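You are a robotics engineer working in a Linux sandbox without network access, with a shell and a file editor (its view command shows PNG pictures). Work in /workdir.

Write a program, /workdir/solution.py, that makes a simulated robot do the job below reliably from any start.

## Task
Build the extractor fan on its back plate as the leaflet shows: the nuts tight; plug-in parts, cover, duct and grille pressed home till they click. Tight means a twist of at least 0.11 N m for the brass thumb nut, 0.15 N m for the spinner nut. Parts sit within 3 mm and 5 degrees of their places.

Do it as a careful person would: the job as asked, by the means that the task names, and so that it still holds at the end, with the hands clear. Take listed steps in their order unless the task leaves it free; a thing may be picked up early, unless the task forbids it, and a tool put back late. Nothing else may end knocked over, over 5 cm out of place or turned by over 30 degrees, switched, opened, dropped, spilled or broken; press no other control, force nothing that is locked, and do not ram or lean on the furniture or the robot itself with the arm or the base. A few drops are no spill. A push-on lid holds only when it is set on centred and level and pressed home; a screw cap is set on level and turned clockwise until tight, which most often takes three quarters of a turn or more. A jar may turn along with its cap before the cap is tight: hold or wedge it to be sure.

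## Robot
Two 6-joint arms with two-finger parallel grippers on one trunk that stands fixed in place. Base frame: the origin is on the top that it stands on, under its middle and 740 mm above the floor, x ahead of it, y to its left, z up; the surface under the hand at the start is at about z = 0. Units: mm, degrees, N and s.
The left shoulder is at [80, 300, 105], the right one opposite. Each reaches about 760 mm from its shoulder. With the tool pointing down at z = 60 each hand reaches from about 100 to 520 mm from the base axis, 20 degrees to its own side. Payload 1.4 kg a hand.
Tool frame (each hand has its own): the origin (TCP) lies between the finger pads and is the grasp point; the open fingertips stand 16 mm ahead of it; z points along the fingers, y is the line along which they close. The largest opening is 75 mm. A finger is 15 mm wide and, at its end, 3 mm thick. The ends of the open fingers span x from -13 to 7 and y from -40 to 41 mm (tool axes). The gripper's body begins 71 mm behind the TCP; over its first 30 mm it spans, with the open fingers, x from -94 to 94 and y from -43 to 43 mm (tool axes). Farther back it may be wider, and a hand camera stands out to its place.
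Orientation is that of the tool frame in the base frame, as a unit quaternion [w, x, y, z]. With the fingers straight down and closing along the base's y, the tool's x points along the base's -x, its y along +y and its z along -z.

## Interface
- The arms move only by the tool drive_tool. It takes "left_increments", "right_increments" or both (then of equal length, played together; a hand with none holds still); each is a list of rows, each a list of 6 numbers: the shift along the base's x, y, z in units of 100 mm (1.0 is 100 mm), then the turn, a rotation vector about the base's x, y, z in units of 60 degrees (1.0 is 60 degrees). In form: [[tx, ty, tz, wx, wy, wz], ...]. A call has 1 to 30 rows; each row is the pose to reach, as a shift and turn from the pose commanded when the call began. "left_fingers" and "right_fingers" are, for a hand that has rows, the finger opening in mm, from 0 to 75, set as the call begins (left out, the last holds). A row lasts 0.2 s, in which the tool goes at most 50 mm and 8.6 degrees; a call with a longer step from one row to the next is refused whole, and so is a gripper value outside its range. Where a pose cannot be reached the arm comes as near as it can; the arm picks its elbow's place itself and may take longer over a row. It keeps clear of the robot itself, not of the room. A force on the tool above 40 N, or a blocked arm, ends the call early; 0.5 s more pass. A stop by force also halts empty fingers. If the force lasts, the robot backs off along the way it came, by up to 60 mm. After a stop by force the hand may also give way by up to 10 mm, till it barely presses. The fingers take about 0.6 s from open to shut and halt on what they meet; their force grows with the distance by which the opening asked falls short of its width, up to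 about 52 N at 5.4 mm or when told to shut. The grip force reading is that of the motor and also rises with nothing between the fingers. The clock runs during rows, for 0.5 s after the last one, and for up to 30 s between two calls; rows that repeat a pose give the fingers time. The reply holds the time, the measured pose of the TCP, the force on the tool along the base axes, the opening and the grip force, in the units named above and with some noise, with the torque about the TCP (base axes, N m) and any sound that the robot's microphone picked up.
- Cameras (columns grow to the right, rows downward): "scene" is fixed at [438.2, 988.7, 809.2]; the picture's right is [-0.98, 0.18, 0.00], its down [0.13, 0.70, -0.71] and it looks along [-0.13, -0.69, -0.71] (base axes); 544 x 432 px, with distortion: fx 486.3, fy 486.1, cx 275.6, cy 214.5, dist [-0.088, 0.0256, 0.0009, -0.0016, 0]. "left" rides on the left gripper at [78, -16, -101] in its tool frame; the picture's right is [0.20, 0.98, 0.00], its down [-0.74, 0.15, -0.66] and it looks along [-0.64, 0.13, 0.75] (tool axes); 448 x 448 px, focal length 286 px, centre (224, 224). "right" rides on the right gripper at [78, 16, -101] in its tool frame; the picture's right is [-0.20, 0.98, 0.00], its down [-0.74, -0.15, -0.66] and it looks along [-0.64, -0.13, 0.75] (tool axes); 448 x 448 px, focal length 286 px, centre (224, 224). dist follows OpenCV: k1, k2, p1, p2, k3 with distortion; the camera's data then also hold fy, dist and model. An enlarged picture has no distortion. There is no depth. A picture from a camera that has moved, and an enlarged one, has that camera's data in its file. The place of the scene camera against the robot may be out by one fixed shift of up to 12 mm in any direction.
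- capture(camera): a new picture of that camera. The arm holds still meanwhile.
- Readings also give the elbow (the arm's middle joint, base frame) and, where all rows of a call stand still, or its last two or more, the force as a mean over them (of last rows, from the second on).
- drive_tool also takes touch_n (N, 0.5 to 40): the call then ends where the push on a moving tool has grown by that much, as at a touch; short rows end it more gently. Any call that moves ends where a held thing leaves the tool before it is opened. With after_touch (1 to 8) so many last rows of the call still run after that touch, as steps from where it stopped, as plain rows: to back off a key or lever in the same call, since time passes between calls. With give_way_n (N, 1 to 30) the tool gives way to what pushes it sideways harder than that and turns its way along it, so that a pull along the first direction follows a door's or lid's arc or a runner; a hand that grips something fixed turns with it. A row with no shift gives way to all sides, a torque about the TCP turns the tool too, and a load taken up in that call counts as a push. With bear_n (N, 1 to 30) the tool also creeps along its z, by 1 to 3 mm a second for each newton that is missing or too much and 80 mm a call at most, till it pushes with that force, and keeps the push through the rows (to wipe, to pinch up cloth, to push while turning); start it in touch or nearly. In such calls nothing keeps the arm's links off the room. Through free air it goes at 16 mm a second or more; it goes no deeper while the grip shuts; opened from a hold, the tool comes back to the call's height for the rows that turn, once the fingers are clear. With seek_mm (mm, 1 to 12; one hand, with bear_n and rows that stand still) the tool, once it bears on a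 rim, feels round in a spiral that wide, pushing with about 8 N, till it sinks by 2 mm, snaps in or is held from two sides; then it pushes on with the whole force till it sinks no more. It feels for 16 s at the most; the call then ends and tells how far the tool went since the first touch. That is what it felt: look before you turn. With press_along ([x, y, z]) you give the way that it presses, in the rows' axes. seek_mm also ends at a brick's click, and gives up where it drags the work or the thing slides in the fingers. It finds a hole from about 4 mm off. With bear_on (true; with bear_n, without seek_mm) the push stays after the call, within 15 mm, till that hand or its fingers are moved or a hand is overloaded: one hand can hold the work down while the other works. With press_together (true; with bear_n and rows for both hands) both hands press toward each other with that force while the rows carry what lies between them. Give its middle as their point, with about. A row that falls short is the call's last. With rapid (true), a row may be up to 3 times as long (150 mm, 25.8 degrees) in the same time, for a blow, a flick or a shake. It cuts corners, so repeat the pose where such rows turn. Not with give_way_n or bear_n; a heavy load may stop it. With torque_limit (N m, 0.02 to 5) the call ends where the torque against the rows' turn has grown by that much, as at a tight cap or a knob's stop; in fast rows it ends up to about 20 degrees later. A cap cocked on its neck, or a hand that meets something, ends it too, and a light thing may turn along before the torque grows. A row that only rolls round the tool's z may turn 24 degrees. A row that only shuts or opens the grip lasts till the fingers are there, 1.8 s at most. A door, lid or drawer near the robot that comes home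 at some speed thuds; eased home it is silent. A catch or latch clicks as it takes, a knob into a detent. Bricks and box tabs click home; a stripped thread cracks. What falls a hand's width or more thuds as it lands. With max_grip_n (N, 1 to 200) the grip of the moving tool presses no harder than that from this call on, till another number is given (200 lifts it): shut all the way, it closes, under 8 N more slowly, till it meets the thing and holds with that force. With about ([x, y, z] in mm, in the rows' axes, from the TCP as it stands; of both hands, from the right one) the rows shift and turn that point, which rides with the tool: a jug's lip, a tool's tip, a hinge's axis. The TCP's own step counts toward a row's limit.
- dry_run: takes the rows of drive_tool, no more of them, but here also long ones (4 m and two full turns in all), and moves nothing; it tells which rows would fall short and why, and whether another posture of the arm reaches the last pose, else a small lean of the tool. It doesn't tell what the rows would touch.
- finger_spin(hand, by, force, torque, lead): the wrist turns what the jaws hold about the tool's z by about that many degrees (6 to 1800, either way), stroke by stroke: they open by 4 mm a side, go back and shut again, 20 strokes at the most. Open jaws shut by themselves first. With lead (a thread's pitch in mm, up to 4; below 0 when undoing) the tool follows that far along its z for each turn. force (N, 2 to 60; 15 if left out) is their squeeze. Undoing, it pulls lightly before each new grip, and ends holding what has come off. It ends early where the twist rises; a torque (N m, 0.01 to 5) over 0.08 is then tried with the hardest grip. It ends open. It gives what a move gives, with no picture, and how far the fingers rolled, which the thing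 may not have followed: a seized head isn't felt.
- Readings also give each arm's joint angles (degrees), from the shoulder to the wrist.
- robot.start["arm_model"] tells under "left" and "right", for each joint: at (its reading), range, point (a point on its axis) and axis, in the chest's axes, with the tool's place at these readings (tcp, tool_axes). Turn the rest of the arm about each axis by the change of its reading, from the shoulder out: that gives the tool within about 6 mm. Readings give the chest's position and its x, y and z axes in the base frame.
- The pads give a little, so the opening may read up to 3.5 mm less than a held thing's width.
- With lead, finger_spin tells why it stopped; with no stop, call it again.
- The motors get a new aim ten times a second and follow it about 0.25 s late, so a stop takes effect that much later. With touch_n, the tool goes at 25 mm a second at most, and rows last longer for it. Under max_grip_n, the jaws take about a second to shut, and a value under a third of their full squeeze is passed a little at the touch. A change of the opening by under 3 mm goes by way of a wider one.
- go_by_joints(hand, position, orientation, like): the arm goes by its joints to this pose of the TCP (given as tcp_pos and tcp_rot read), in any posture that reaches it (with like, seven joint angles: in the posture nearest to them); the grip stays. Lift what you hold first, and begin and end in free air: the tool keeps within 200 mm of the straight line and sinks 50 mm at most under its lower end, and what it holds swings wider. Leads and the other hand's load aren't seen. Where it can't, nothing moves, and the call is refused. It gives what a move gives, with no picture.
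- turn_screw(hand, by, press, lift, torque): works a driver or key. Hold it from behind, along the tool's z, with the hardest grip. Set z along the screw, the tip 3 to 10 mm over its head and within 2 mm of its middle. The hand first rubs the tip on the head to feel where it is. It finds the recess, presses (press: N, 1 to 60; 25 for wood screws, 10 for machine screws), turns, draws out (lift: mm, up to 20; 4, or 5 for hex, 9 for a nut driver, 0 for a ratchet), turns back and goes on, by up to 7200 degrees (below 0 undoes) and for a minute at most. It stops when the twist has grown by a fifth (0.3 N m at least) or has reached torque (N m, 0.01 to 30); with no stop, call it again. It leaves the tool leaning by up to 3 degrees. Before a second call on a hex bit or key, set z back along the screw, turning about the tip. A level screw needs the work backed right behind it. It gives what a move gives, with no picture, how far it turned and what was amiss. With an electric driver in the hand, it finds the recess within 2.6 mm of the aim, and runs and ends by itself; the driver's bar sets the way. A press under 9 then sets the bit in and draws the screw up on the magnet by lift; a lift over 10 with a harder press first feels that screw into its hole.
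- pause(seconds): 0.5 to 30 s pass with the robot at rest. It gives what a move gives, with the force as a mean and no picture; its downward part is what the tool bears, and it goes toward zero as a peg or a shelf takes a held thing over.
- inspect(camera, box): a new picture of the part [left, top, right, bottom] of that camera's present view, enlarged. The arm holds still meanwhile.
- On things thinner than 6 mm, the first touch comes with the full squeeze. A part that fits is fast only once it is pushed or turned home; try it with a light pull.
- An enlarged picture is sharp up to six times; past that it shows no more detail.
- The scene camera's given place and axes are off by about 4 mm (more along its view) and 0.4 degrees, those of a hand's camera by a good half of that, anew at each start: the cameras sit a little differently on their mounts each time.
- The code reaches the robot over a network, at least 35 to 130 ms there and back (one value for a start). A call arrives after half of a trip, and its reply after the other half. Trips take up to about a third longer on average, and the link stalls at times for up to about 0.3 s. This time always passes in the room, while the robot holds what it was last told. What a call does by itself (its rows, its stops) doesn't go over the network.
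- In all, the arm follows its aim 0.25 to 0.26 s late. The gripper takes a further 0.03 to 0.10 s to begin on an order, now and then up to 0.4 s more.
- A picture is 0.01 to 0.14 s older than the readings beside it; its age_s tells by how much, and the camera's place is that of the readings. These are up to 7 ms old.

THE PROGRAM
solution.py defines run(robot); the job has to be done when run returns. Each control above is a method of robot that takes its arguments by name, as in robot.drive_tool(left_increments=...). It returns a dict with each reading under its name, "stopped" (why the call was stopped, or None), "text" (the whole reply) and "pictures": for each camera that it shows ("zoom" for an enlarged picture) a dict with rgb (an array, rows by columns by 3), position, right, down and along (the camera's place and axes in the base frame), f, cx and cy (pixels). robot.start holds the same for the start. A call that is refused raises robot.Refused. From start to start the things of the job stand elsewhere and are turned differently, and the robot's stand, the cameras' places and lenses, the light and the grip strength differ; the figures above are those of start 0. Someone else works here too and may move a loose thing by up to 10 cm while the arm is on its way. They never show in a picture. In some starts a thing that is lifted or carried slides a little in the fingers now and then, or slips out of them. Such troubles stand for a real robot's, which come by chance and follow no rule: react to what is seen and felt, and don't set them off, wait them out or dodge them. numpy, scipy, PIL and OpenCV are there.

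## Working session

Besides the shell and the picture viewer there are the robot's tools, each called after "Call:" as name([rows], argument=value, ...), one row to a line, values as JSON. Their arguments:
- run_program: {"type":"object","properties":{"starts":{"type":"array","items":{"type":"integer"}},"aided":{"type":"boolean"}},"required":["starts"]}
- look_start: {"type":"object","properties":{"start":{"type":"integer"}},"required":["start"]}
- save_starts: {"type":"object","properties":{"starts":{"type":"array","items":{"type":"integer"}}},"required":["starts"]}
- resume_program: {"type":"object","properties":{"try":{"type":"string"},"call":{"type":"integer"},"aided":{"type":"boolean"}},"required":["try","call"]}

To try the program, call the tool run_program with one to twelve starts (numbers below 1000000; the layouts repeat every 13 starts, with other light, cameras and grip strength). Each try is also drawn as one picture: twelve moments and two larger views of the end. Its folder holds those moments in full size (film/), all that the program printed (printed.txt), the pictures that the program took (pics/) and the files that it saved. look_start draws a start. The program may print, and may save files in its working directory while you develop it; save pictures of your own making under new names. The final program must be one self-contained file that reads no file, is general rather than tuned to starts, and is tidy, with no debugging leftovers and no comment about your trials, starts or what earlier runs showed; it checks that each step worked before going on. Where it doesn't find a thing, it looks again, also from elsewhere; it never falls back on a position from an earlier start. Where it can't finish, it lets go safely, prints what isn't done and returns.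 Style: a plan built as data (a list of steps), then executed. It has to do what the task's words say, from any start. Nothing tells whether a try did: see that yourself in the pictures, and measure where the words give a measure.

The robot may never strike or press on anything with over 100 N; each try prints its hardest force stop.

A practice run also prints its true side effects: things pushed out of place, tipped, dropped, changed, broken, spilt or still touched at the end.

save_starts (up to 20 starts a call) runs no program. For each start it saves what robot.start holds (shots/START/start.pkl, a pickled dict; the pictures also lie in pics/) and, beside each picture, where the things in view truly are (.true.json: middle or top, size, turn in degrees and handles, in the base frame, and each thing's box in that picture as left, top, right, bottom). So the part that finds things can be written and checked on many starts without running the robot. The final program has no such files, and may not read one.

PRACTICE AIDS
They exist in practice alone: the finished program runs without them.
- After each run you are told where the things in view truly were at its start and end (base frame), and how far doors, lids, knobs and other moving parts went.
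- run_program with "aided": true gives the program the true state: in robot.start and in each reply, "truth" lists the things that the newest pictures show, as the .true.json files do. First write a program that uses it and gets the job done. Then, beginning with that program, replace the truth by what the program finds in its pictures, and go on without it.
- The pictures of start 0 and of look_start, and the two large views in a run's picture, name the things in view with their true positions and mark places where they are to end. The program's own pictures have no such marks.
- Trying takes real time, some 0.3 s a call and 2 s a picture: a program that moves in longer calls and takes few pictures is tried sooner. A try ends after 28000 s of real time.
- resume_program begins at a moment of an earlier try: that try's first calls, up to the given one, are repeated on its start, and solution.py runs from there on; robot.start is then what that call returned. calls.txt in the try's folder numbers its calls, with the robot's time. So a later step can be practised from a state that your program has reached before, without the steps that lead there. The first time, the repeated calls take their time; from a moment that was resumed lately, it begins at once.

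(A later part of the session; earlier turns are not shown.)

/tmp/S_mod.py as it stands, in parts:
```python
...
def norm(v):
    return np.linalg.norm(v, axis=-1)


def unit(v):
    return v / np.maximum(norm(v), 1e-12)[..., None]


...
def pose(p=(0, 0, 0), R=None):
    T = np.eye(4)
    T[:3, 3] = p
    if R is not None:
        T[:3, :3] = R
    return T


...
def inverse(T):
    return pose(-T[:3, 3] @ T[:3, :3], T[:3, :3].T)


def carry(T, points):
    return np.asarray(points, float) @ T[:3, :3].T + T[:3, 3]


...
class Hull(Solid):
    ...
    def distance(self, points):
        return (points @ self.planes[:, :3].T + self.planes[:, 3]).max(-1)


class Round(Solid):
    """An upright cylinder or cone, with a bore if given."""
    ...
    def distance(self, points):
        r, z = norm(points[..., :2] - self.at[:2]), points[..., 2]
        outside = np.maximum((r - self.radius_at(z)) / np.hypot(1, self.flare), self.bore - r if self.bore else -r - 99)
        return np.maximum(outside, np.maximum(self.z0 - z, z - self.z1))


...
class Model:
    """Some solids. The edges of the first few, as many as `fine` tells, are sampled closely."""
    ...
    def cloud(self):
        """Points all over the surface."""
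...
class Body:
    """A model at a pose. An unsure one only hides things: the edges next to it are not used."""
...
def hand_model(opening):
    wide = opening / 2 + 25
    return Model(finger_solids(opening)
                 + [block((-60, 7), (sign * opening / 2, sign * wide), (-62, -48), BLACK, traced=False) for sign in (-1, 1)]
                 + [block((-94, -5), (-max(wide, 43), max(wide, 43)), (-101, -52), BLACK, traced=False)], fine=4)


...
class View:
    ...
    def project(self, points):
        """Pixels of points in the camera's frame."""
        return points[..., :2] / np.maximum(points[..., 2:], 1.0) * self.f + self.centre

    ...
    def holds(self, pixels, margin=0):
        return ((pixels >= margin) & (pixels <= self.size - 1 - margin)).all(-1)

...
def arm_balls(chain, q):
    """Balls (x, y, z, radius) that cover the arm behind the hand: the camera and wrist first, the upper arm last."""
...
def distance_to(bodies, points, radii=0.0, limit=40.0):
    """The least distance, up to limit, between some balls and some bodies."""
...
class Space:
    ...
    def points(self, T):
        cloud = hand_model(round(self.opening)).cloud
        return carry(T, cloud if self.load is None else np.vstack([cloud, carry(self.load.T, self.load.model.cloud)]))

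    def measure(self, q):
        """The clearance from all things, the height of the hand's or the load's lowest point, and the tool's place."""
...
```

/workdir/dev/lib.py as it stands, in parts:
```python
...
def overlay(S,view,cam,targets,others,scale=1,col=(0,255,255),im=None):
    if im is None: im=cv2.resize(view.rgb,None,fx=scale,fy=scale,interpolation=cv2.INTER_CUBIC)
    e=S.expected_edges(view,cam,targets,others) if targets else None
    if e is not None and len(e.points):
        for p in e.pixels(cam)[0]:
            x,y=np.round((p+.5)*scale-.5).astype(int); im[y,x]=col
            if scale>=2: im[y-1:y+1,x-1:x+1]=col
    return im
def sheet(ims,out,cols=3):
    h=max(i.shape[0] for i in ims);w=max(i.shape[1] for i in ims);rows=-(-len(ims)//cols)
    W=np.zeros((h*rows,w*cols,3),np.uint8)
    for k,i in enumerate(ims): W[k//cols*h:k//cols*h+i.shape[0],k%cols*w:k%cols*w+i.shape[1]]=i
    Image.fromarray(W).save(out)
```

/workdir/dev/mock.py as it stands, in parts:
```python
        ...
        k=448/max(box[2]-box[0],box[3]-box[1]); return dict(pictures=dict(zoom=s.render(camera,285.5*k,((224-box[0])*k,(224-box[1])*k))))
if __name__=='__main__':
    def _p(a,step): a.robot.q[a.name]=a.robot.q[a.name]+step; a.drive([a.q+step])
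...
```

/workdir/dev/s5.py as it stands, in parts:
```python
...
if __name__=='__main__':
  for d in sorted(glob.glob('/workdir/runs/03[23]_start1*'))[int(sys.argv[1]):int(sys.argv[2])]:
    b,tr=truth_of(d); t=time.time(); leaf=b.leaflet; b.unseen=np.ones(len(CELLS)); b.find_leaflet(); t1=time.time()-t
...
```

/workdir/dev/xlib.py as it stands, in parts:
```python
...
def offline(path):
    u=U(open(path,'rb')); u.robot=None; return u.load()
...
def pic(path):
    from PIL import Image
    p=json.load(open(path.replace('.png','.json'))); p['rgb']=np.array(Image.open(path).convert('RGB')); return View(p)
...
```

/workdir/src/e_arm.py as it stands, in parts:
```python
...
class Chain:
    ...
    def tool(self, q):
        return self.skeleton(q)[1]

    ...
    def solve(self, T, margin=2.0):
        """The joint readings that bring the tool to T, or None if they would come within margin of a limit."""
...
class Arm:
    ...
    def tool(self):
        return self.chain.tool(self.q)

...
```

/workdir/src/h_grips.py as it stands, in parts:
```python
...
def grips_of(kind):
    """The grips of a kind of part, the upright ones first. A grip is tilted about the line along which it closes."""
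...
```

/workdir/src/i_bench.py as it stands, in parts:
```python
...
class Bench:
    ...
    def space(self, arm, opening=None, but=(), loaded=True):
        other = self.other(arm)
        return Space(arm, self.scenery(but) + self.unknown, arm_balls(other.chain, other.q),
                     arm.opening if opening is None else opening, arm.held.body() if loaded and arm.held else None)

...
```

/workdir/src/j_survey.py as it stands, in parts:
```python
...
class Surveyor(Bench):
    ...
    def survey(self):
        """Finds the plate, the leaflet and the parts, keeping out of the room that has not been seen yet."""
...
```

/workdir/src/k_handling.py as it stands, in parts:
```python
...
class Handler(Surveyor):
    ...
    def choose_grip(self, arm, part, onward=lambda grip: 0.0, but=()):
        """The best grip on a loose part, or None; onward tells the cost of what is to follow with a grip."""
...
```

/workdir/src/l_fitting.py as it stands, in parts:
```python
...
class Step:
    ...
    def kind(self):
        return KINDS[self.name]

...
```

```bash
cd /workdir; sed -n '/STEP 1/,/STEP 2/p' runs/034_start5/log.txt | grep -v "    look" | cut -c1-170 | head -48;  sed -n '/STEP 2/,/STEP 3/p' runs/034_start9/log.txt | grep -v "    look" | cut -c1-170 | head -40
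```

```text
  231 STEP 1 grommet
  231   pick left grommet [239. 135.] tilt 0 skew 0
  237    loose grommet m 0.74 127 moved [-1.3  0.7  0.3 -0.1 -0.1 -2.6] d008
  241     trim 1 pulses, off [ 0.5 -0.4  2.4  0.1  0.1  0.4]
  247    held w 13.9 m 0.75 off [ 0.   0.1 -2.6  0.  -2.5  0.3] d009
  252    WATCH m 0.41 best 0.66 moved [ 3.5  0.   0.   0.  13.5  0. ] d010
  252    sight m 0.89 710 jump [-0.8  1.5 -0.1] held 0.41 rel [-1.9  1.4 33.4] lean [  8.2 -10.6] yaw 0.8 d011
  255    WATCH m 0.45 best 0.50 moved [0. 0. 0. 0. 0. 0.] d012
  255    sight m 0.86 880 jump [ 0.7 -1.  -0.1] held 0.45 rel [-0.2  0.6 29.9] lean [ 0.2 -0.3] yaw 0.9 d013
  259     trim 3 pulses, off [ 0.8 -0.3  4.4 -0.1 -0.7 -0.1]
  259    WATCH m 0.44 best 0.44 moved [0. 0. 0. 0. 0. 0.] d014
  259    sight m 0.86 883 jump [ 0.  -0.5 -0.2] held 0.44 rel [ 0.8  0.3 29.6] lean [-0.7  0. ] yaw 0.9 d015
  264     trim 4 pulses, off [ 0.8 -0.2  4.5 -0.2 -0.7  0. ]
  268    push to 17 3 N -> rel [-0.6 -0.1 24.4] F [2.8, -0.5, 12.8] clicks 0 w 13.5
  271    sight m 0.85 842 jump [-0.2 -0.2  0.2] held 0.48 rel [-2.8  1.  27.5] lean [ 0.5 -0.2] yaw 0.9 d016
  280     trim 8 pulses, off [ 0.5 -0.3  2.4  0.1  0.   0. ]
  280    sight m 0.86 867 jump [ 0.1  0.4 -0.3] held 0.48 rel [-0.2 -0.1 27.7] lean [0. 0.] yaw 0.9 d017
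  281     trim 1 pulses, off [ 0.6 -0.3  2.7  0.3 -0.2  0. ]
  285    push to 17 3 N -> rel [-1.   1.4 23.6] F [2.1, 0.0, 13.5] clicks 0 w 13.5
  289    sight m 0.85 837 jump [0.  0.2 0.2] held 0.48 rel [-2.   0.4 27.4] lean [ 0.5 -0.3] yaw 1.0 d018
  292     trim 3 pulses, off [ 0.6 -0.4  2.4  0.2 -0.2 -0.1]
  292    sight m 0.86 867 jump [ 0.1 -0.5 -0.1] held 0.47 rel [ 1.1 -0.3 27.5] lean [-0.2 -0.2] yaw 1.0 d019
  297     trim 4 pulses, off [ 0.4 -0.4  2.5  0.  -0.2  0. ]
  301    push to 17 3 N -> rel [ 0.6  0.1 24.6] F [0.2, -0.2, 12.2] clicks 0 w 13.5
  305    sight m 0.85 837 jump [0.2 0.6 0.1] held 0.48 rel [-2.4  0.4 28.2] lean [ 0.6 -0.3] yaw 1.0 d020
  309     trim 4 pulses, off [ 0.8 -0.6  4.7 -0.2 -0.6 -0.1]
  309    sight m 0.86 875 jump [-0.2 -0.3  0. ] held 0.47 rel [ 0.5 -0.8 29.8] lean [-0.6  0.2] yaw 1.0 d021
  310     trim 1 pulses, off [ 0.9 -0.5  4.8 -0.2 -0.6 -0.1]
  314    push to 17 3 N -> rel [-0.3  0.  24.4] F [2.8, -0.6, 13.3] clicks 0 w 13.5
  318    sight m 0.84 845 jump [-0.2 -0.1  0.2] held 0.48 rel [-2.6  1.2 27.7] lean [ 0.6 -0.2] yaw 1.2 d022
  320     trim 2 pulses, off [ 0.6 -0.1  2.6  0.1 -0.2  0. ]
  320    WATCH m 0.46 best 0.47 moved [0. 0. 0. 0. 0. 0.] d023
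  320    sight m 0.86 879 jump [ 0.4 -0.1 -0.2] held 0.46 rel [ 0.7  0.7 27.8] lean [-0.2 -0.1] yaw 1.2 d024
  325     trim 4 pulses, off [ 0.6 -0.3  2.8 -0.1 -0.2  0. ]
  329    push to 17 3 N -> rel [-0.2  0.  24.5] F [2.5, -0.5, 13.4] clicks 0 w 13.5
  332    sight m 0.85 862 jump [-0.5  0.2 -0.1] held 0.47 rel [-1.4  1.3 28.2] lean [-0.1  0.1] yaw 1.3 d025
  336     trim 3 pulses, off [ 0.6 -0.5  3.2 -0.2 -0.2  0. ]
  336    sight m 0.86 866 jump [ 0.1 -0.2  0.1] held 0.47 rel [-0.8  0.9 28.2] lean [-0.2  0.2] yaw 1.2 d026
  336     trim 0 pulses, off [ 0.5 -0.2  3.2 -0.2 -0.2  0. ]
  340    push to 17 3 N -> rel [-2.1  1.1 13.5] F [2.6, 0.1, 7.0] clicks 0 w 13.5
  342    push to 0.0 3 N -> rel [-1.9  1.3  6.7] F [0.9, 1.2, 10.8] clicks 0 w 13.5
  346    sight m 0.84 862 jump [ 0.1 -0.3  0.2] held 0.47 rel [-0.6  1.6 26.5] lean [ 0.5 -0.4] yaw 1.3 d027
  352     trim 5 pulses, off [ 0.5 -0.4  3.1  0.2 -0.5  0. ]
  352    sight m 0.88 864 jump [ 0.4  1.2 -0.3] held 0.49 rel [ 1.5 -2.6 28.4] lean [-0.5 -0.2] yaw 1.0 d028
  355     trim 3 pulses, off [ 0.6 -0.3  3.2  0.  -0.3 -0.1]
  359    push to 17 3 N -> rel [ 1.  -0.6 24.7] F [2.4, -1.9, 14.1] clicks 0 w 13.5
  363 TROUBLE Trouble('the grommet does not go in') ['install', 'insert']
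  363   put_down left grommet
  275 STEP 2 grommet
  275   pick left grommet [174.  -3.] tilt 0 skew 0
  281    loose grommet m 0.85 128 moved [-0.4  0.   0.  -0.1  0.  -0.1] d014
  287     trim 3 pulses, off [ 0.6 -0.7  2.4  0.1 -0.3 -0.2]
  293    held w 14.8 m 0.79 off [-1.2  0.  -0.9  0.  -1.7 -0.1] d015
  301    WATCH m 0.31 best 0.66 moved [ 3.7  0.1 -2.   0.   8.3  0. ] d016
  301    sight m 0.91 811 jump [ 0.2  1.7 -0.7] held 0.31 rel [-2.   8.2 36.8] lean [ 0. -8.] yaw -1.0 d017
  304    sight m 0.90 850 jump [-0.4 -1.3  0.2] held 0.54 rel [ 1.7 -1.8 27.7] lean [-0.2 -0.4] yaw -0.9 d018
  312     trim 8 pulses, off [ 0.4 -0.5  4.1 -0.4 -0.6 -0.1]
  312    sight m 0.90 866 jump [ 0.2  0.4 -0.2] held 0.49 rel [-0.9  0.1 29.3] lean [0.5 0.5] yaw -1.2 d019
  316     trim 3 pulses, off [ 0.4 -0.5  4.2 -0.1 -0.8  0. ]
  320    push to 17 3 N -> rel [ 0.3 -0.3 26.5] F [3.3, -1.8, 12.6] clicks 0 w 14.8
  323    sight m 0.91 851 jump [-0.1 -0.1 -0.1] held 0.51 rel [ 1.7  2.7 28.4] lean [-0.3 -0.3] yaw -1.2 d020
  328     trim 5 pulses, off [ 0.6 -0.4  3.4 -0.5 -0.2  0.1]
  328    sight m 0.90 854 jump [0.6 0.9 0.1] held 0.54 rel [-1.4  1.2 28.4] lean [0.5 0. ] yaw -1.2 d021
  331     trim 2 pulses, off [ 0.5 -0.1  3.4 -0.1 -0.4  0. ]
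  335    push to 17 3 N -> rel [ 0.2  0.1 26.2] F [1.6, -1.7, 11.5] clicks 0 w 14.8
  338    sight m 0.89 850 jump [-0.1 -0.1  0.2] held 0.53 rel [ 2.3  1.5 28.7] lean [-0.3 -0.3] yaw -1.1 d022
  342     trim 4 pulses, off [ 0.3 -0.3  2.8 -0.1 -0.4  0. ]
  342    sight m 0.90 854 jump [ 0.  -0.4  0. ] held 0.55 rel [ 0.1 -1.1 27.8] lean [0.2 0.4] yaw -1.1 d023
  345     trim 2 pulses, off [ 0.3 -0.1  2.9 -0.3 -0.3  0.1]
  349    push to 17 3 N -> rel [-0.6  0.4 26.2] F [2.4, -1.5, 13.2] clicks 0 w 14.8
  352    sight m 0.90 870 jump [-0.6 -1.1  0. ] held 0.53 rel [ 1.4  0.6 30.4] lean [-0.2 -0.2] yaw -1.1 d024
  355     trim 2 pulses, off [ 0.7 -0.4  5.  -0.6 -0.1  0. ]
  355    sight m 0.91 861 jump [-0.2  0.9 -0.4] held 0.52 rel [-2.2 -0.7 30.4] lean [0.7 0. ] yaw -1.2 d025
  363     trim 8 pulses, off [ 0.8 -0.5  5.1 -0.2 -0.3 -0.1]
  367    push to 17 3 N -> rel [-0.1 -1.  26.6] F [2.7, -2.4, 13.5] clicks 0 w 14.8
  370    sight m 0.90 861 jump [0.6 0.5 0.5] held 0.49 rel [ 2.4  2.2 28.5] lean [-0.3 -0.2] yaw -1.2 d026
  376     trim 6 pulses, off [ 0.6 -0.3  3.   0.2 -0.5 -0.1]
  376    sight m 0.90 864 jump [-0.1 -0.2 -0.3] held 0.51 rel [ 0.5 -0.6 28.3] lean [0.  0.5] yaw -1.2 d027
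  378     trim 1 pulses, off [ 0.5 -0.3  3.2 -0.1 -0.4  0. ]
  382    push to 17 3 N -> rel [ 0.4  0.3 26.3] F [0.8, -1.6, 11.5] clicks 0 w 14.8
  385    sight m 0.91 860 jump [-0.1 -0.6  0. ] held 0.51 rel [ 2.4  2.4 29.2] lean [-0.3 -0.2] yaw -1.1 d028
  392     trim 7 pulses, off [ 0.5 -0.4  4.3 -0.5 -0.2  0. ]
  392    sight m 0.90 859 jump [0.2 0.6 0.1] held 0.49 rel [-1.3  1.6 29.3] lean [0.6 0. ] yaw -1.2 d029
  394     trim 1 pulses, off [ 0.7 -0.2  4.2 -0.5 -0.2  0.1]
  398    push to 17 3 N -> rel [1.5 2.5 9.3] F [0.4, -0.1, 3.1] clicks 0 w 14.8
  400    push to 0.0 3 N -> rel [1.1 2.9 1.6] F [3.4, -3.2, 10.8] clicks 0 w 14.8
  406    sight m 0.92 828 jump [-0.3 -0.6  0.1] d030
  406    fitted? grommet m 0.71 153 off [-0.4 -0.1  0.   0.1  0.2  0.1] sd [0.1 0.3 0.5 0.4 0.4 3. ]
```

```bash
cd /workdir; cat > dev/d.py <<'E'
"""python dev/d.py RUN n1 n2 ... [-w]: draws dumps (close view only unless -w) to /tmp/d.png"""
from xlib import *
import glob,re
def files(run): return sorted([f for f in glob.glob(run+'/pics/*.png') if not os.path.basename(f).startswith('000_')],key=lambda f:int(os.path.basename(f).split('_')[0]))
def model(k): return {'plate':PLATE,'leaflet':LEAFLET}.get(k) or MODELS[k]
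def load(run,n):
    d=pickle.load(open(f'{run}/d/{int(n):03d}.pkl','rb')); F=files(run); d['views']=[pic(F[k-1]) for k in d['pics']]
    d['bodies']=[Body(model(k),T) for k,T in d['targets']]; d['hand']=Body(hand_model(round(d['opening'])),d['tool'],True); return d
def gamma(v,g=.6):
    v.rgb=(255*(v.rgb/255.)**g).astype(np.uint8); return v
if __name__=='__main__':
    a=sys.argv[1:]; wide='-w' in a; raw='-r' in a; a=[x for x in a if x[0]!='-']; ims=[]; run=None
    for n in a:
        if not n.isdigit(): run='/workdir/runs/'+n; continue
        d=load(run,n)
        for v in d['views'] if wide else d['views'][-1:]:
            im=lib.overlay(S,gamma(v),d['cam'],[] if raw else d['bodies'],[d['hand']],1); im=cv2.resize(im,(448,448)); cv2.putText(im,n,(5,20),0,.7,(255,255,0),2); ims.append(im)
    lib.sheet(ims,'/tmp/d.png',min(len(ims),4 if len(ims)>6 else 3))
E
python dev/d.py 034_start5 9 10 13 034_start9 15 16 18 034_start4 8 9 12 17 18 20
```

```text
(no output)
```

View /tmp/d.png

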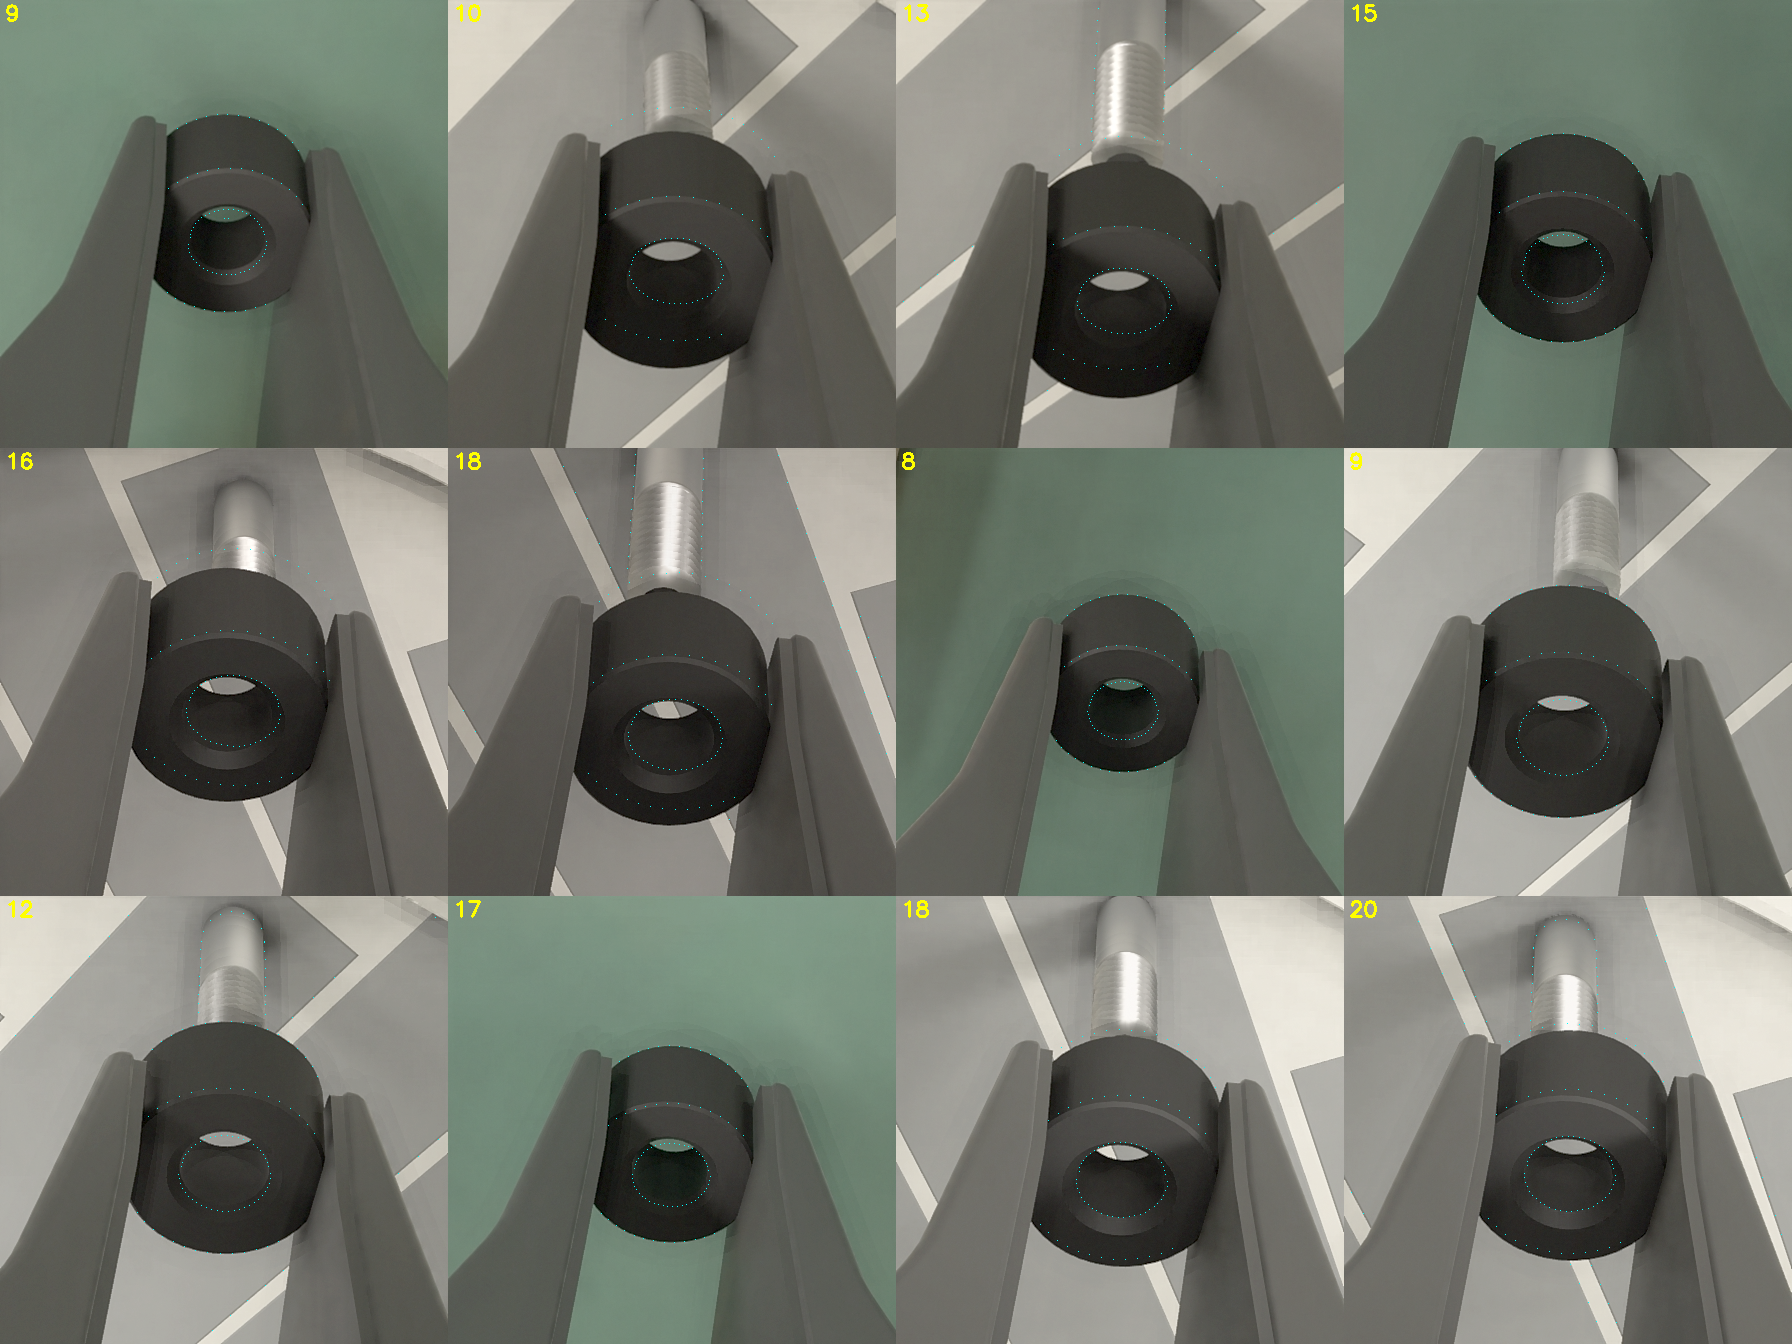

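```bash
cd /workdir; python dev/d.py 034_start1 20 21 22 16 17 19
```

```text
(no output)
```

View /tmp/d.png

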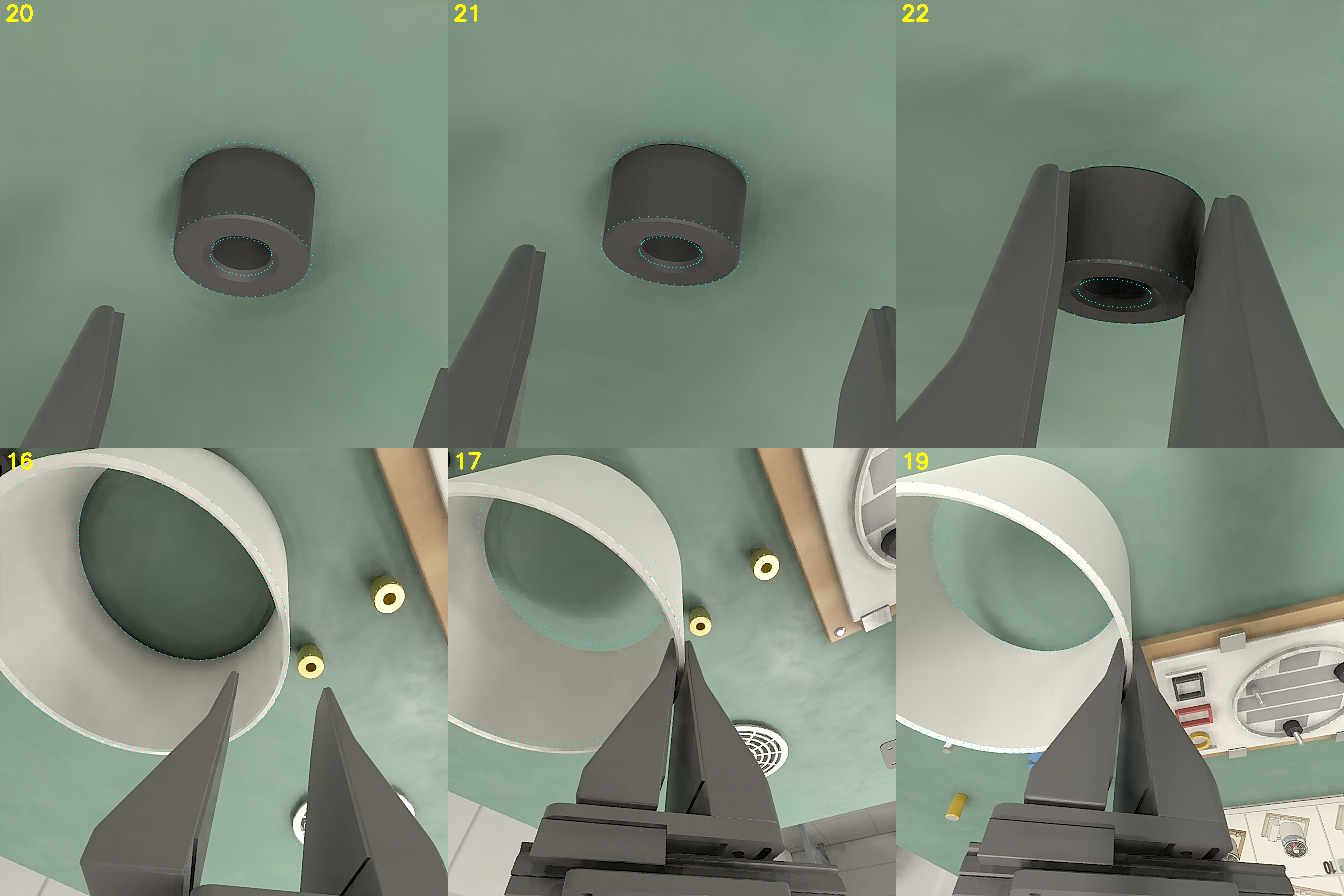

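```bash
cd /workdir/dev; cat > u1.py <<'E'
from d import *
M={'now':MODELS['grommet'],'nobore':Model([Round(8,0,10,BLACK,(20,20,20),bevel=0.6,step=1)]),'b.3':Model([Round(8,0,10,BLACK,(20,20,20),bevel=0.3,step=1)]),'b1':Model([Round(8,0,10,BLACK,(20,20,20),bevel=1,step=1)])}
ims=[]
for run in sorted(glob.glob('/workdir/runs/034*')):
    for l in open(run+'/log.txt'):
        if 'loose grommet' in l or ('held w 1' in l and prev):
            prev='loose' in l
            d=load(run,l.split()[-1][1:]); b=d['bodies'][0]; ray=unit(b.middle-d['cam'][:3,3]); out=[]
            for k,m in M.items():
                bb=Body(m,b.T); r=fit(d['views'],d['cam'],[bb],[d['hand']],pose(bb.middle),[10,10,10,.3,.3,1],[2,1.2,.8,.5]); T=r.move@b.T
                out.append('%s %5.1f m%.2f z%4.1f'%(k,(T[:3,3]-b.T[:3,3])@ray,r.match,T[2,3]))
            print(run[-7:],l.split()[1][:5].ljust(5),l.split()[-1],'slant %.0f'%np.degrees(np.arccos(-ray[2])),' | '.join(out))
        elif 'loose' in l or 'STEP' in l: prev=False
E
python u1.py
```

```text
_start0 loose d001 slant 59 now   0.0 m0.80 z-0.1 | nobore  -0.0 m0.99 z-0.0 | b.3   1.8 m0.98 z-1.0 | b1  -2.5 m0.99 z 1.3
_start0 held  d002 slant 63 now   0.3 m0.85 z16.6 | nobore   0.0 m0.92 z16.7 | b.3   1.9 m0.90 z15.9 | b1  -2.4 m0.94 z17.8
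_start0 loose d007 slant 29 now  -0.2 m0.82 z 1.0 | nobore  -0.2 m0.97 z 0.9 | b.3   1.1 m0.98 z-0.2 | b1  -2.1 m0.95 z 2.6
_start0 held  d008 slant 34 now  -0.1 m0.80 z23.6 | nobore  -0.1 m1.00 z23.6 | b.3   1.5 m1.00 z22.3 | b1  -2.2 m1.00 z25.3
_start0 loose d016 slant 29 now  -0.1 m0.81 z 0.4 | nobore  -0.0 m0.98 z 0.3 | b.3   1.3 m0.98 z-0.8 | b1  -1.8 m0.98 z 1.9
_start0 held  d017 slant 32 now  -0.2 m0.91 z19.6 | nobore  -0.1 m1.00 z19.6 | b.3   1.4 m1.00 z18.3 | b1  -2.1 m1.00 z21.3
_start1 loose d001 slant 38 now   0.9 m0.82 z-2.3 | nobore   1.3 m0.99 z-2.5 | b.3   2.0 m0.99 z-3.1 | b1  -1.0 m1.00 z-0.7
_start1 held  d002 slant 42 now   0.1 m0.85 z14.5 | nobore   0.1 m1.00 z14.5 | b.3   1.9 m0.99 z13.2 | b1  -2.2 m1.00 z16.3
_start1 loose d007 slant 30 now  -0.2 m0.75 z 0.7 | nobore  -0.2 m1.00 z 0.6 | b.3   1.1 m1.00 z-0.5 | b1  -2.1 m1.00 z 2.3
_start1 held  d008 slant 37 now  -0.1 m0.79 z23.5 | nobore  -0.1 m0.99 z23.5 | b.3   1.5 m0.98 z22.2 | b1  -2.3 m0.99 z25.2
_start1 loose d020 slant 53 now   2.3 m0.82 z-2.1 | nobore   3.3 m1.00 z-2.6 | b.3   4.4 m1.00 z-3.3 | b1   1.1 m1.00 z-1.2
_start1 loose d021 slant 60 now   2.0 m0.89 z-1.8 | nobore   3.4 m1.00 z-2.4 | b.3   4.4 m1.00 z-2.9 | b1   5.0 m0.94 z-2.9
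_start1 held  d022 slant 66 now   1.4 m0.88 z13.5 | nobore   1.0 m1.00 z13.7 | b.3   2.8 m1.00 z13.0 | b1  -1.5 m1.00 z14.7
_start4 loose d001 slant 38 now  -0.1 m0.84 z 0.4 | nobore  -0.1 m0.99 z 0.4 | b.3   1.6 m0.99 z-0.9 | b1  -2.4 m0.99 z 2.3
_start4 held  d002 slant 43 now   0.0 m0.82 z22.1 | nobore  -0.0 m0.99 z22.1 | b.3   1.7 m0.99 z20.9 | b1  -2.3 m1.00 z23.8
_start4 loose d007 slant 29 now   0.2 m0.82 z-1.6 | nobore   0.3 m0.99 z-1.6 | b.3   1.1 m0.97 z-2.4 | b1  -1.8 m0.93 z 0.1
_start4 held  d008 slant 34 now   0.0 m0.80 z16.8 | nobore   0.0 m0.99 z16.8 | b.3   1.5 m0.98 z15.5 | b1  -2.0 m0.99 z18.5
_start4 loose d016 slant 29 now   0.0 m0.73 z-0.3 | nobore   0.1 m0.95 z-0.3 | b.3   1.5 m0.95 z-1.5 | b1  -1.9 m0.92 z 1.4
_start4 held  d017 slant 35 now   0.0 m0.78 z19.1 | nobore   0.0 m0.99 z19.1 | b.3   1.6 m0.98 z17.8 | b1  -2.1 m0.99 z20.9
_start5 loose d001 slant 37 now  -0.2 m0.86 z 1.4 | nobore  -0.2 m1.00 z 1.4 | b.3   1.4 m1.00 z 0.2 | b1  -2.4 m1.00 z 3.2
_start5 held  d002 slant 43 now  -0.1 m0.84 z23.6 | nobore  -0.2 m1.00 z23.7 | b.3   1.5 m1.00 z22.4 | b1  -2.6 m1.00 z25.4
_start5 loose d008 slant 29 now  -0.2 m0.80 z 0.4 | nobore  -0.1 m0.94 z 0.4 | b.3   1.3 m0.95 z-0.8 | b1  -2.1 m0.95 z 2.1
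_start5 held  d009 slant 33 now  -0.2 m0.77 z22.5 | nobore  -0.2 m1.00 z22.5 | b.3   1.3 m1.00 z21.3 | b1  -2.3 m1.00 z24.3
_start5 loose d030 slant 29 now   0.0 m0.84 z-0.0 | nobore   0.0 m0.95 z-0.0 | b.3   1.4 m0.95 z-1.3 | b1  -1.9 m0.94 z 1.6
_start5 held  d031 slant 34 now  -0.0 m0.76 z20.3 | nobore  -0.0 m0.99 z20.3 | b.3   1.5 m0.98 z19.0 | b1  -2.1 m0.99 z22.1
_start5 loose d039 slant 30 now  -0.1 m0.78 z 0.5 | nobore  -0.1 m0.95 z 0.5 | b.3   1.3 m0.95 z-0.7 | b1  -2.0 m0.93 z 2.2
_start5 held  d040 slant 35 now   0.1 m0.77 z21.8 | nobore   0.0 m1.00 z21.9 | b.3   1.6 m1.00 z20.6 | b1  -2.1 m1.00 z23.6
_start9 loose d001 slant 43 now   0.1 m0.83 z-0.5 | nobore   0.1 m1.00 z-0.5 | b.3   1.2 m0.99 z-1.4 | b1  -2.4 m1.00 z 1.3
_start9 held  d002 slant 48 now   0.0 m0.79 z16.5 | nobore   0.0 m1.00 z16.5 | b.3   1.9 m1.00 z15.2 | b1  -2.4 m1.00 z18.1
_start9 loose d007 slant 30 now  -0.0 m0.81 z 0.1 | nobore   0.1 m1.00 z-0.0 | b.3   1.4 m1.00 z-1.2 | b1  -1.9 m1.00 z 1.7
_start9 held  d008 slant 33 now  -0.0 m0.84 z19.7 | nobore  -0.1 m1.00 z19.7 | b.3   1.5 m1.00 z18.4 | b1  -2.1 m1.00 z21.5
_start9 loose d014 slant 30 now  -0.0 m0.85 z-0.0 | nobore   0.0 m0.99 z-0.0 | b.3   1.4 m0.99 z-1.3 | b1  -2.0 m0.96 z 1.7
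_start9 held  d015 slant 33 now  -0.1 m0.79 z21.6 | nobore  -0.1 m0.99 z21.6 | b.3   1.4 m0.99 z20.3 | b1  -2.2 m0.99 z23.3
```

```bash
cd /workdir; python dev/d.py 034_start4 29 30 32 23 24 27
```

```text
(no output)
```

View /tmp/d.png

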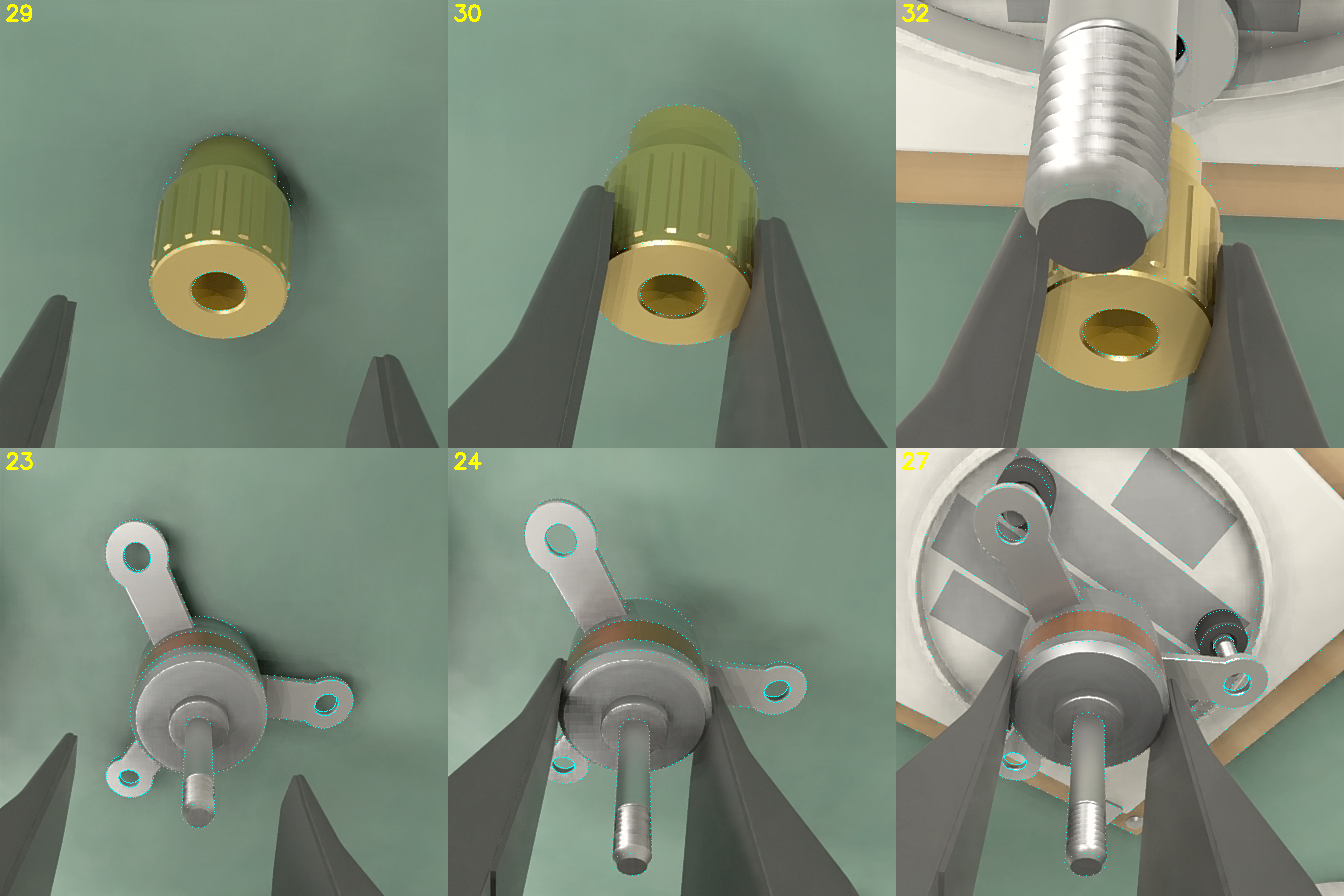

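```bash
cd /workdir/dev; cat > u2.py <<'E'
from xlib import *
b=offline('/workdir/runs/034_start1/s04.state')
b.left.q=b.right.q=PARKED.copy()
p=[p for p in b.loose if p.kind.name=='thumb nut' and p.T[0,3]<200][0]
print([(x.kind.name,x.T[:2,3].round()) for x in b.loose])
for a in b.arms:
    n=0
    for g in grips_of(p.kind):
        qs=[a.chain.solve(g.on(p.T,g.back*s),3) for s in (0,.5,1)]
        if any(q is None for q in qs) or not g.fits: continue
        sp=b.space(a,g.opening,[p]); c=[sp.measure(q)[0] for q in qs]
        sp2=b.space(a,g.opening,b.loose); c2=[sp2.measure(q)[0] for q in qs]
        n+=1
        if min(c2)>-8: print(a.name,g.tilt,qs[0].round(),np.round(c),np.round(c2))
    print(a.name,n,b.choose_grip(a,p),b.choose_grip(a,p,but=b.loose))
E
python u2.py | cut -c1-250 | head -60
```

```text
[('grille', array([178., 557.])), ('impeller', array([448.,  60.])), ('thumb nut', array([386., 435.])), ('cover', array([653., -29.])), ('timer', array([347., 134.])), ('thumb nut', array([140., 279.])), ('damp sensor', array([157., -54.])), ('spinn
left 8 [ -5. -27. 148.  64.  87.  23.] [-4. -2.  2.] [-4. -2.  2.]
left 15 [ -8. -18. 146.  64.  85.  20.] [-6.  2.  4.] [-6.  2.  4.]
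left 15 [-15. -20. 147.  64.  84.  25.] [-3. -0.  2.] [-3. -0.  2.]
left 24 [-11.  -7. 143.  65.  83.  16.] [-1.  3.  8.] [-1.  3.  8.]
left 24 [-19.  -9. 144.  65.  82.  20.] [-2.  1.  4.] [-2.  1.  4.]
left 24 [-27. -11. 146.  65.  80.  24.] [-4. -1.  2.] [-4. -1.  2.]
left 31 [ -5.   3. 139.  67.  84.  10.] [-5.  1.  9.] [-5.  1.  9.]
left 31 [-13.   2. 140.  66.  82.  14.] [-1.  5. 11.] [-1.  5. 11.]
left 31 [-21.  -0. 142.  66.  80.  17.] [-2.  2.  7.] [-2.  2.  7.]
left 31 [-29.  -3. 144.  65.  79.  21.] [-2.  0.  4.] [-2.  0.  4.]
left 31 [-38.  -6. 147.  65.  77.  24.] [-7. -3.  1.] [-7. -3.  1.]
left 38 [  2.  12. 134.  69.  86.   5.] [-5.  5.  7.] [-5.  5.  7.]
left 38 [ -6.  11. 136.  68.  83.   9.] [-1.  8. 11.] [-1.  8. 11.]
left 38 [-14.  10. 137.  68.  81.  12.] [-1.  7. 14.] [-1.  7. 14.]
left 38 [-22.   8. 139.  67.  79.  15.] [-2.  4. 10.] [-2.  4. 10.]
left 38 [-31.   6. 142.  66.  77.  17.] [-2.  1.  6.] [-2.  1.  6.]
left 38 [-40.   3. 145.  65.  76.  20.] [-4. -1.  2.] [-4. -1.  2.]
left 44 [ 27.  19. 131.  71.  93.  -4.] [-23. -22. -20.] [-8. -2.  4.]
left 44 [ 18.  19. 131.  71.  90.  -1.] [-5.  1.  6.] [-5.  1.  6.]
left 44 [ 10.  19. 131.  71.  88.   2.] [-4.  4.  9.] [-4.  4.  9.]
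left 44 [  2.  19. 132.  71.  85.   5.] [-4.  7. 12.] [-4.  7. 12.]
left 44 [ -6.  18. 133.  70.  83.   7.] [-4.  8. 12.] [-4.  8. 12.]
left 44 [-15.  17. 135.  69.  81.  10.] [-4.  8. 13.] [-4.  8. 13.]
left 44 [-24.  15. 137.  68.  78.  13.] [-4.  5. 14.] [-4.  5. 14.]
left 44 [-32.  13. 140.  67.  76.  15.] [-4.  2.  9.] [-4.  2.  9.]
left 44 [-42.  10. 143.  66.  75.  17.] [-4.  0.  4.] [-4.  0.  4.]
left 263 None None
right -50 [ 72.  49.  65.  34.  52. -35.] [-6.  5. -1.] [-6.  7. 21.]
right -50 [ 70.  59.  45.  54.  45. -50.] [ -7. -11. -19.] [-0. 14. 27.]
right -56 [ 72.  41.  85.   9.  57. -20.] [-9.  3. -1.] [-7.  5. 17.]
right -56 [ 70.  47.  74.  23.  47. -32.] [-8. -0. -1.] [-7.  5. 17.]
right -56 [ 69.  56.  55.  44.  39. -48.] [ -7. -13. -24.] [-7.  5. 17.]
right 54 None None
```

```bash
cd /workdir/dev; cat > u3.py <<'E'
from xlib import *
b=offline('/workdir/runs/034_start1/s04.state')
b.left.q=b.right.q=PARKED.copy()
p=[p for p in b.loose if p.kind.name=='thumb nut' and p.T[0,3]<200][0]
a=b.left; print(a.chain.base,a.chain.flaws)
for g in grips_of(p.kind):
    q=a.chain.solve(g.on(p.T),3)
    if q is None or not g.fits or not -25<q[0]<0 or g.tilt<0: continue
    sp=b.space(a,g.opening,[p]); T=a.chain.tool(q); pts=sp.points(T); balls=arm_balls(a.chain,q); foot=sp.bodies[1]
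    k=foot.model.distance(carry(inverse(foot.T),pts)).argmin()
    coarse=np.c_[pts[::12],np.full(len(pts[::12]),8.0)]; one=np.vstack([coarse,balls[:4]]); D=norm(one[:,None,:3]-balls[11:,:3])-one[:,3:]-balls[11:,3]
    print(g.tilt,q.round(),'foot pts %.0f'%distance_to([foot],pts),carry(inverse(T),pts[k]).round(),pts[k].round(),'balls',(foot.model.distance(carry(inverse(foot.T),balls[:10,:3]))-balls[:10,3]).round()[:6],'self %.0f'%D.min(),np.unravel_index(D.argmin(),D.shape)[1],'low %.0f'%(pts[hand_model(g.opening).cloud[:,2]<-40,2].min()-4))
# pictures that show the left foot
b=offline('/workdir/runs/034_start1/survey.state'); ims=[]
for l in b.looks:
    at=l.view.project(carry(inverse(l.camera),[a.chain.base+(30,0,50)]))
    if l.view.holds(at,30).all() and carry(inverse(l.camera),a.chain.base)[2]>50: ims.append(lib.overlay(S,l.view,l.camera,[Body(ARM_FOOT,pose(a.chain.base*(1,1,0)))],[],2))
print(len(ims))
from PIL import Image
sc=np.array(Image.open('/workdir/shots/1/pics/000_scene.png').convert('RGB')); ims=ims[:3]+[cv2.resize(sc,None,fx=1.6,fy=1.6)]
lib.sheet(ims,'/tmp/d.png',2)
E
python u3.py | cut -c1-250 | head -60
```

```text
[ 73.55 300.86   0.32] [ 0.   -0.02  0.4   1.97 -0.32  0.28  0.97  1.25  1.17  5.06 13.55  0.86  0.32  0.17 -1.02 -0.38 -2.04  2.55  0.12  0.07  0.07]
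0 [ -0. -37. 151.  64.  90.  29.] foot pts -10 [  7.  41. -55.] [114. 312.  84.] balls [ 2. -1.  5.  5. 13. 87.] self 14 3 low 67
0 [ -4. -38. 151.  65.  90.  36.] foot pts -18 [  7.  42. -55.] [107. 306.  84.] balls [16.  9. 10. -0. 13. 87.] self 19 3 low 67
0 [ -8. -40. 152.  66.  90.  44.] foot pts -23 [  7.  42. -55.] [102. 299.  84.] balls [28. 18. 14. -6. 13. 87.] self 13 3 low 67
0 [-12. -43. 153.  68.  90.  53.] foot pts -24 [  7.  42. -55.] [ 99. 290.  84.] balls [ 40.  27.  18. -13.  13.  87.] self 8 3 low 67
0 [-15. -45. 153.  70.  90.  61.] foot pts -26 [ -5.  43. -52.] [ 99. 294.  81.] balls [ 50.  34.  21. -21.  13.  87.] self 5 3 low 67
0 [-18. -48. 154.  72.  90.  71.] foot pts -28 [-21.  43. -72.] [ 97. 300. 101.] balls [ 59.  41.  23. -29.  13.  87.] self 3 3 low 67
0 [-20. -51. 154.  75.  91.  81.] foot pts -34 [-35.  43. -52.] [ 91. 305.  81.] balls [ 67.  46.  25. -38.  13.  87.] self -4 3 low 67
0 [-20. -54. 155.  77.  91.  93.] foot pts -42 [-49.  43. -52.] [ 81. 308.  81.] balls [ 73.  50.  26. -39.  13.  87.] self -11 3 low 67
0 [-19. -57. 155.  80.  90. 106.] foot pts -50 [-54.  43. -52.] [ 73. 299.  81.] balls [ 77.  53.  26. -39.  13.  87.] self -18 3 low 67
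8 [ -5. -27. 148.  64.  87.  23.] foot pts -2 [  7.  34. -37.] [123. 309.  67.] balls [-4.  1. 15. 21. 33. 80.] self 7 3 low 61
8 [-11. -29. 149.  64.  86.  29.] foot pts -10 [  7.  42. -55.] [114. 312.  85.] balls [ 8.  8. 16. 15. 26. 80.] self 19 3 low 61
8 [-17. -31. 150.  65.  86.  36.] foot pts -17 [  7.  42. -55.] [108. 306.  85.] balls [19. 14. 17.  7. 18. 80.] self 20 3 low 61
8 [-23. -34. 152.  67.  85.  42.] foot pts -22 [  7.  42. -55.] [103. 299.  85.] balls [29. 20. 18. -1.  9. 80.] self 13 3 low 61
15 [ -2. -16. 145.  64.  86.  14.] foot pts 2 [ 7. 19. 16.] [127. 295.  16.] balls [-6.  2. 25. 40. 57. 76.] self -9 3 low 52
15 [ -8. -18. 146.  64.  85.  20.] foot pts -1 [ 7. 18. 16.] [124. 292.  16.] balls [-6.  7. 25. 34. 51. 69.] self 3 3 low 52
15 [-15. -20. 147.  64.  84.  25.] foot pts -3 [  7.  34. -37.] [122. 309.  67.] balls [ 3. 11. 25. 27. 44. 69.] self 14 3 low 52
15 [-22. -23. 149.  65.  83.  30.] foot pts -11 [  7.  41. -55.] [113. 313.  85.] balls [13. 14. 23. 19. 35. 69.] self 24 3 low 52
24 [ -4.  -5. 141.  65.  85.  12.] foot pts 2 [ 7. 18. 16.] [127. 295.  18.] balls [  1.  17.  42.  56.  80. 110.] self -8 3 low 35
24 [-11.  -7. 143.  65.  83.  16.] foot pts -1 [ 7. 18. 16.] [124. 291.  18.] balls [  1.  19.  41.  50.  74. 103.] self 1 3 low 35
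24 [-19.  -9. 144.  65.  82.  20.] foot pts -2 [ 7. 19. 16.] [122. 288.  18.] balls [ 2. 19. 38. 43. 66. 94.] self 9 3 low 35
31 [ -5.   3. 139.  67.  84.  10.] foot pts 2 [ 7. 18. 16.] [127. 295.  19.] balls [  3.  31.  56.  68.  97. 134.] self -5 3 low 22
31 [-13.   2. 140.  66.  82.  14.] foot pts -1 [ 7. 18. 16.] [124. 291.  19.] balls [  3.  30.  53.  61.  90. 127.] self 1 3 low 22
31 [-21.  -0. 142.  66.  80.  17.] foot pts -2 [ 7. 19. 16.] [122. 288.  19.] balls [  6.  29.  49.  54.  82. 118.] self 7 3 low 22
38 [ -6.  11. 136.  68.  83.   9.] foot pts 2 [ 7. 18. 16.] [127. 295.  21.] balls [ 12.  45.  69.  78. 111. 156.] self -1 3 low 8
38 [-14.  10. 137.  68.  81.  12.] foot pts -1 [ 7. 18. 16.] [124. 291.  21.] balls [ 13.  43.  66.  71. 105. 149.] self 4 3 low 8
38 [-22.   8. 139.  67.  79.  15.] foot pts -2 [ 7. 18. 16.] [122. 288.  21.] balls [ 13.  40.  61.  63.  91. 140.] self 8 3 low 8
44 [ -6.  18. 133.  70.  83.   7.] foot pts 2 [ 7. 18. 16.] [127. 295.  22.] balls [ 24.  57.  80.  85. 122. 173.] self 5 3 low -4
44 [-15.  17. 135.  69.  81.  10.] foot pts -1 [ 7. 19. 16.] [124. 292.  22.] balls [ 23.  54.  76.  78. 115. 166.] self 7 3 low -4
44 [-24.  15. 137.  68.  78.  13.] foot pts -2 [ 7. 18. 16.] [122. 288.  22.] balls [ 22.  50.  71.  69. 100. 145.] self 9 3 low -4
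50 [ -7.  25. 131.  72.  82.   6.] foot pts 2 [ 7. 18. 16.] [127. 295.  23.] balls [ 36.  69.  90.  91. 131. 188.] self 10 2 low -15
50 [-15.  23. 133.  71.  80.   9.] foot pts -0 [ 7. 18. 16.] [124. 292.  23.] balls [ 35.  65.  86.  84. 124. 180.] self 12 3 low -15
50 [-24.  22. 135.  70.  78.  11.] foot pts -2 [ 7. 18. 16.] [122. 288.  23.] balls [ 32.  60.  80.  74. 107. 157.] self 12 3 low -15
9
```

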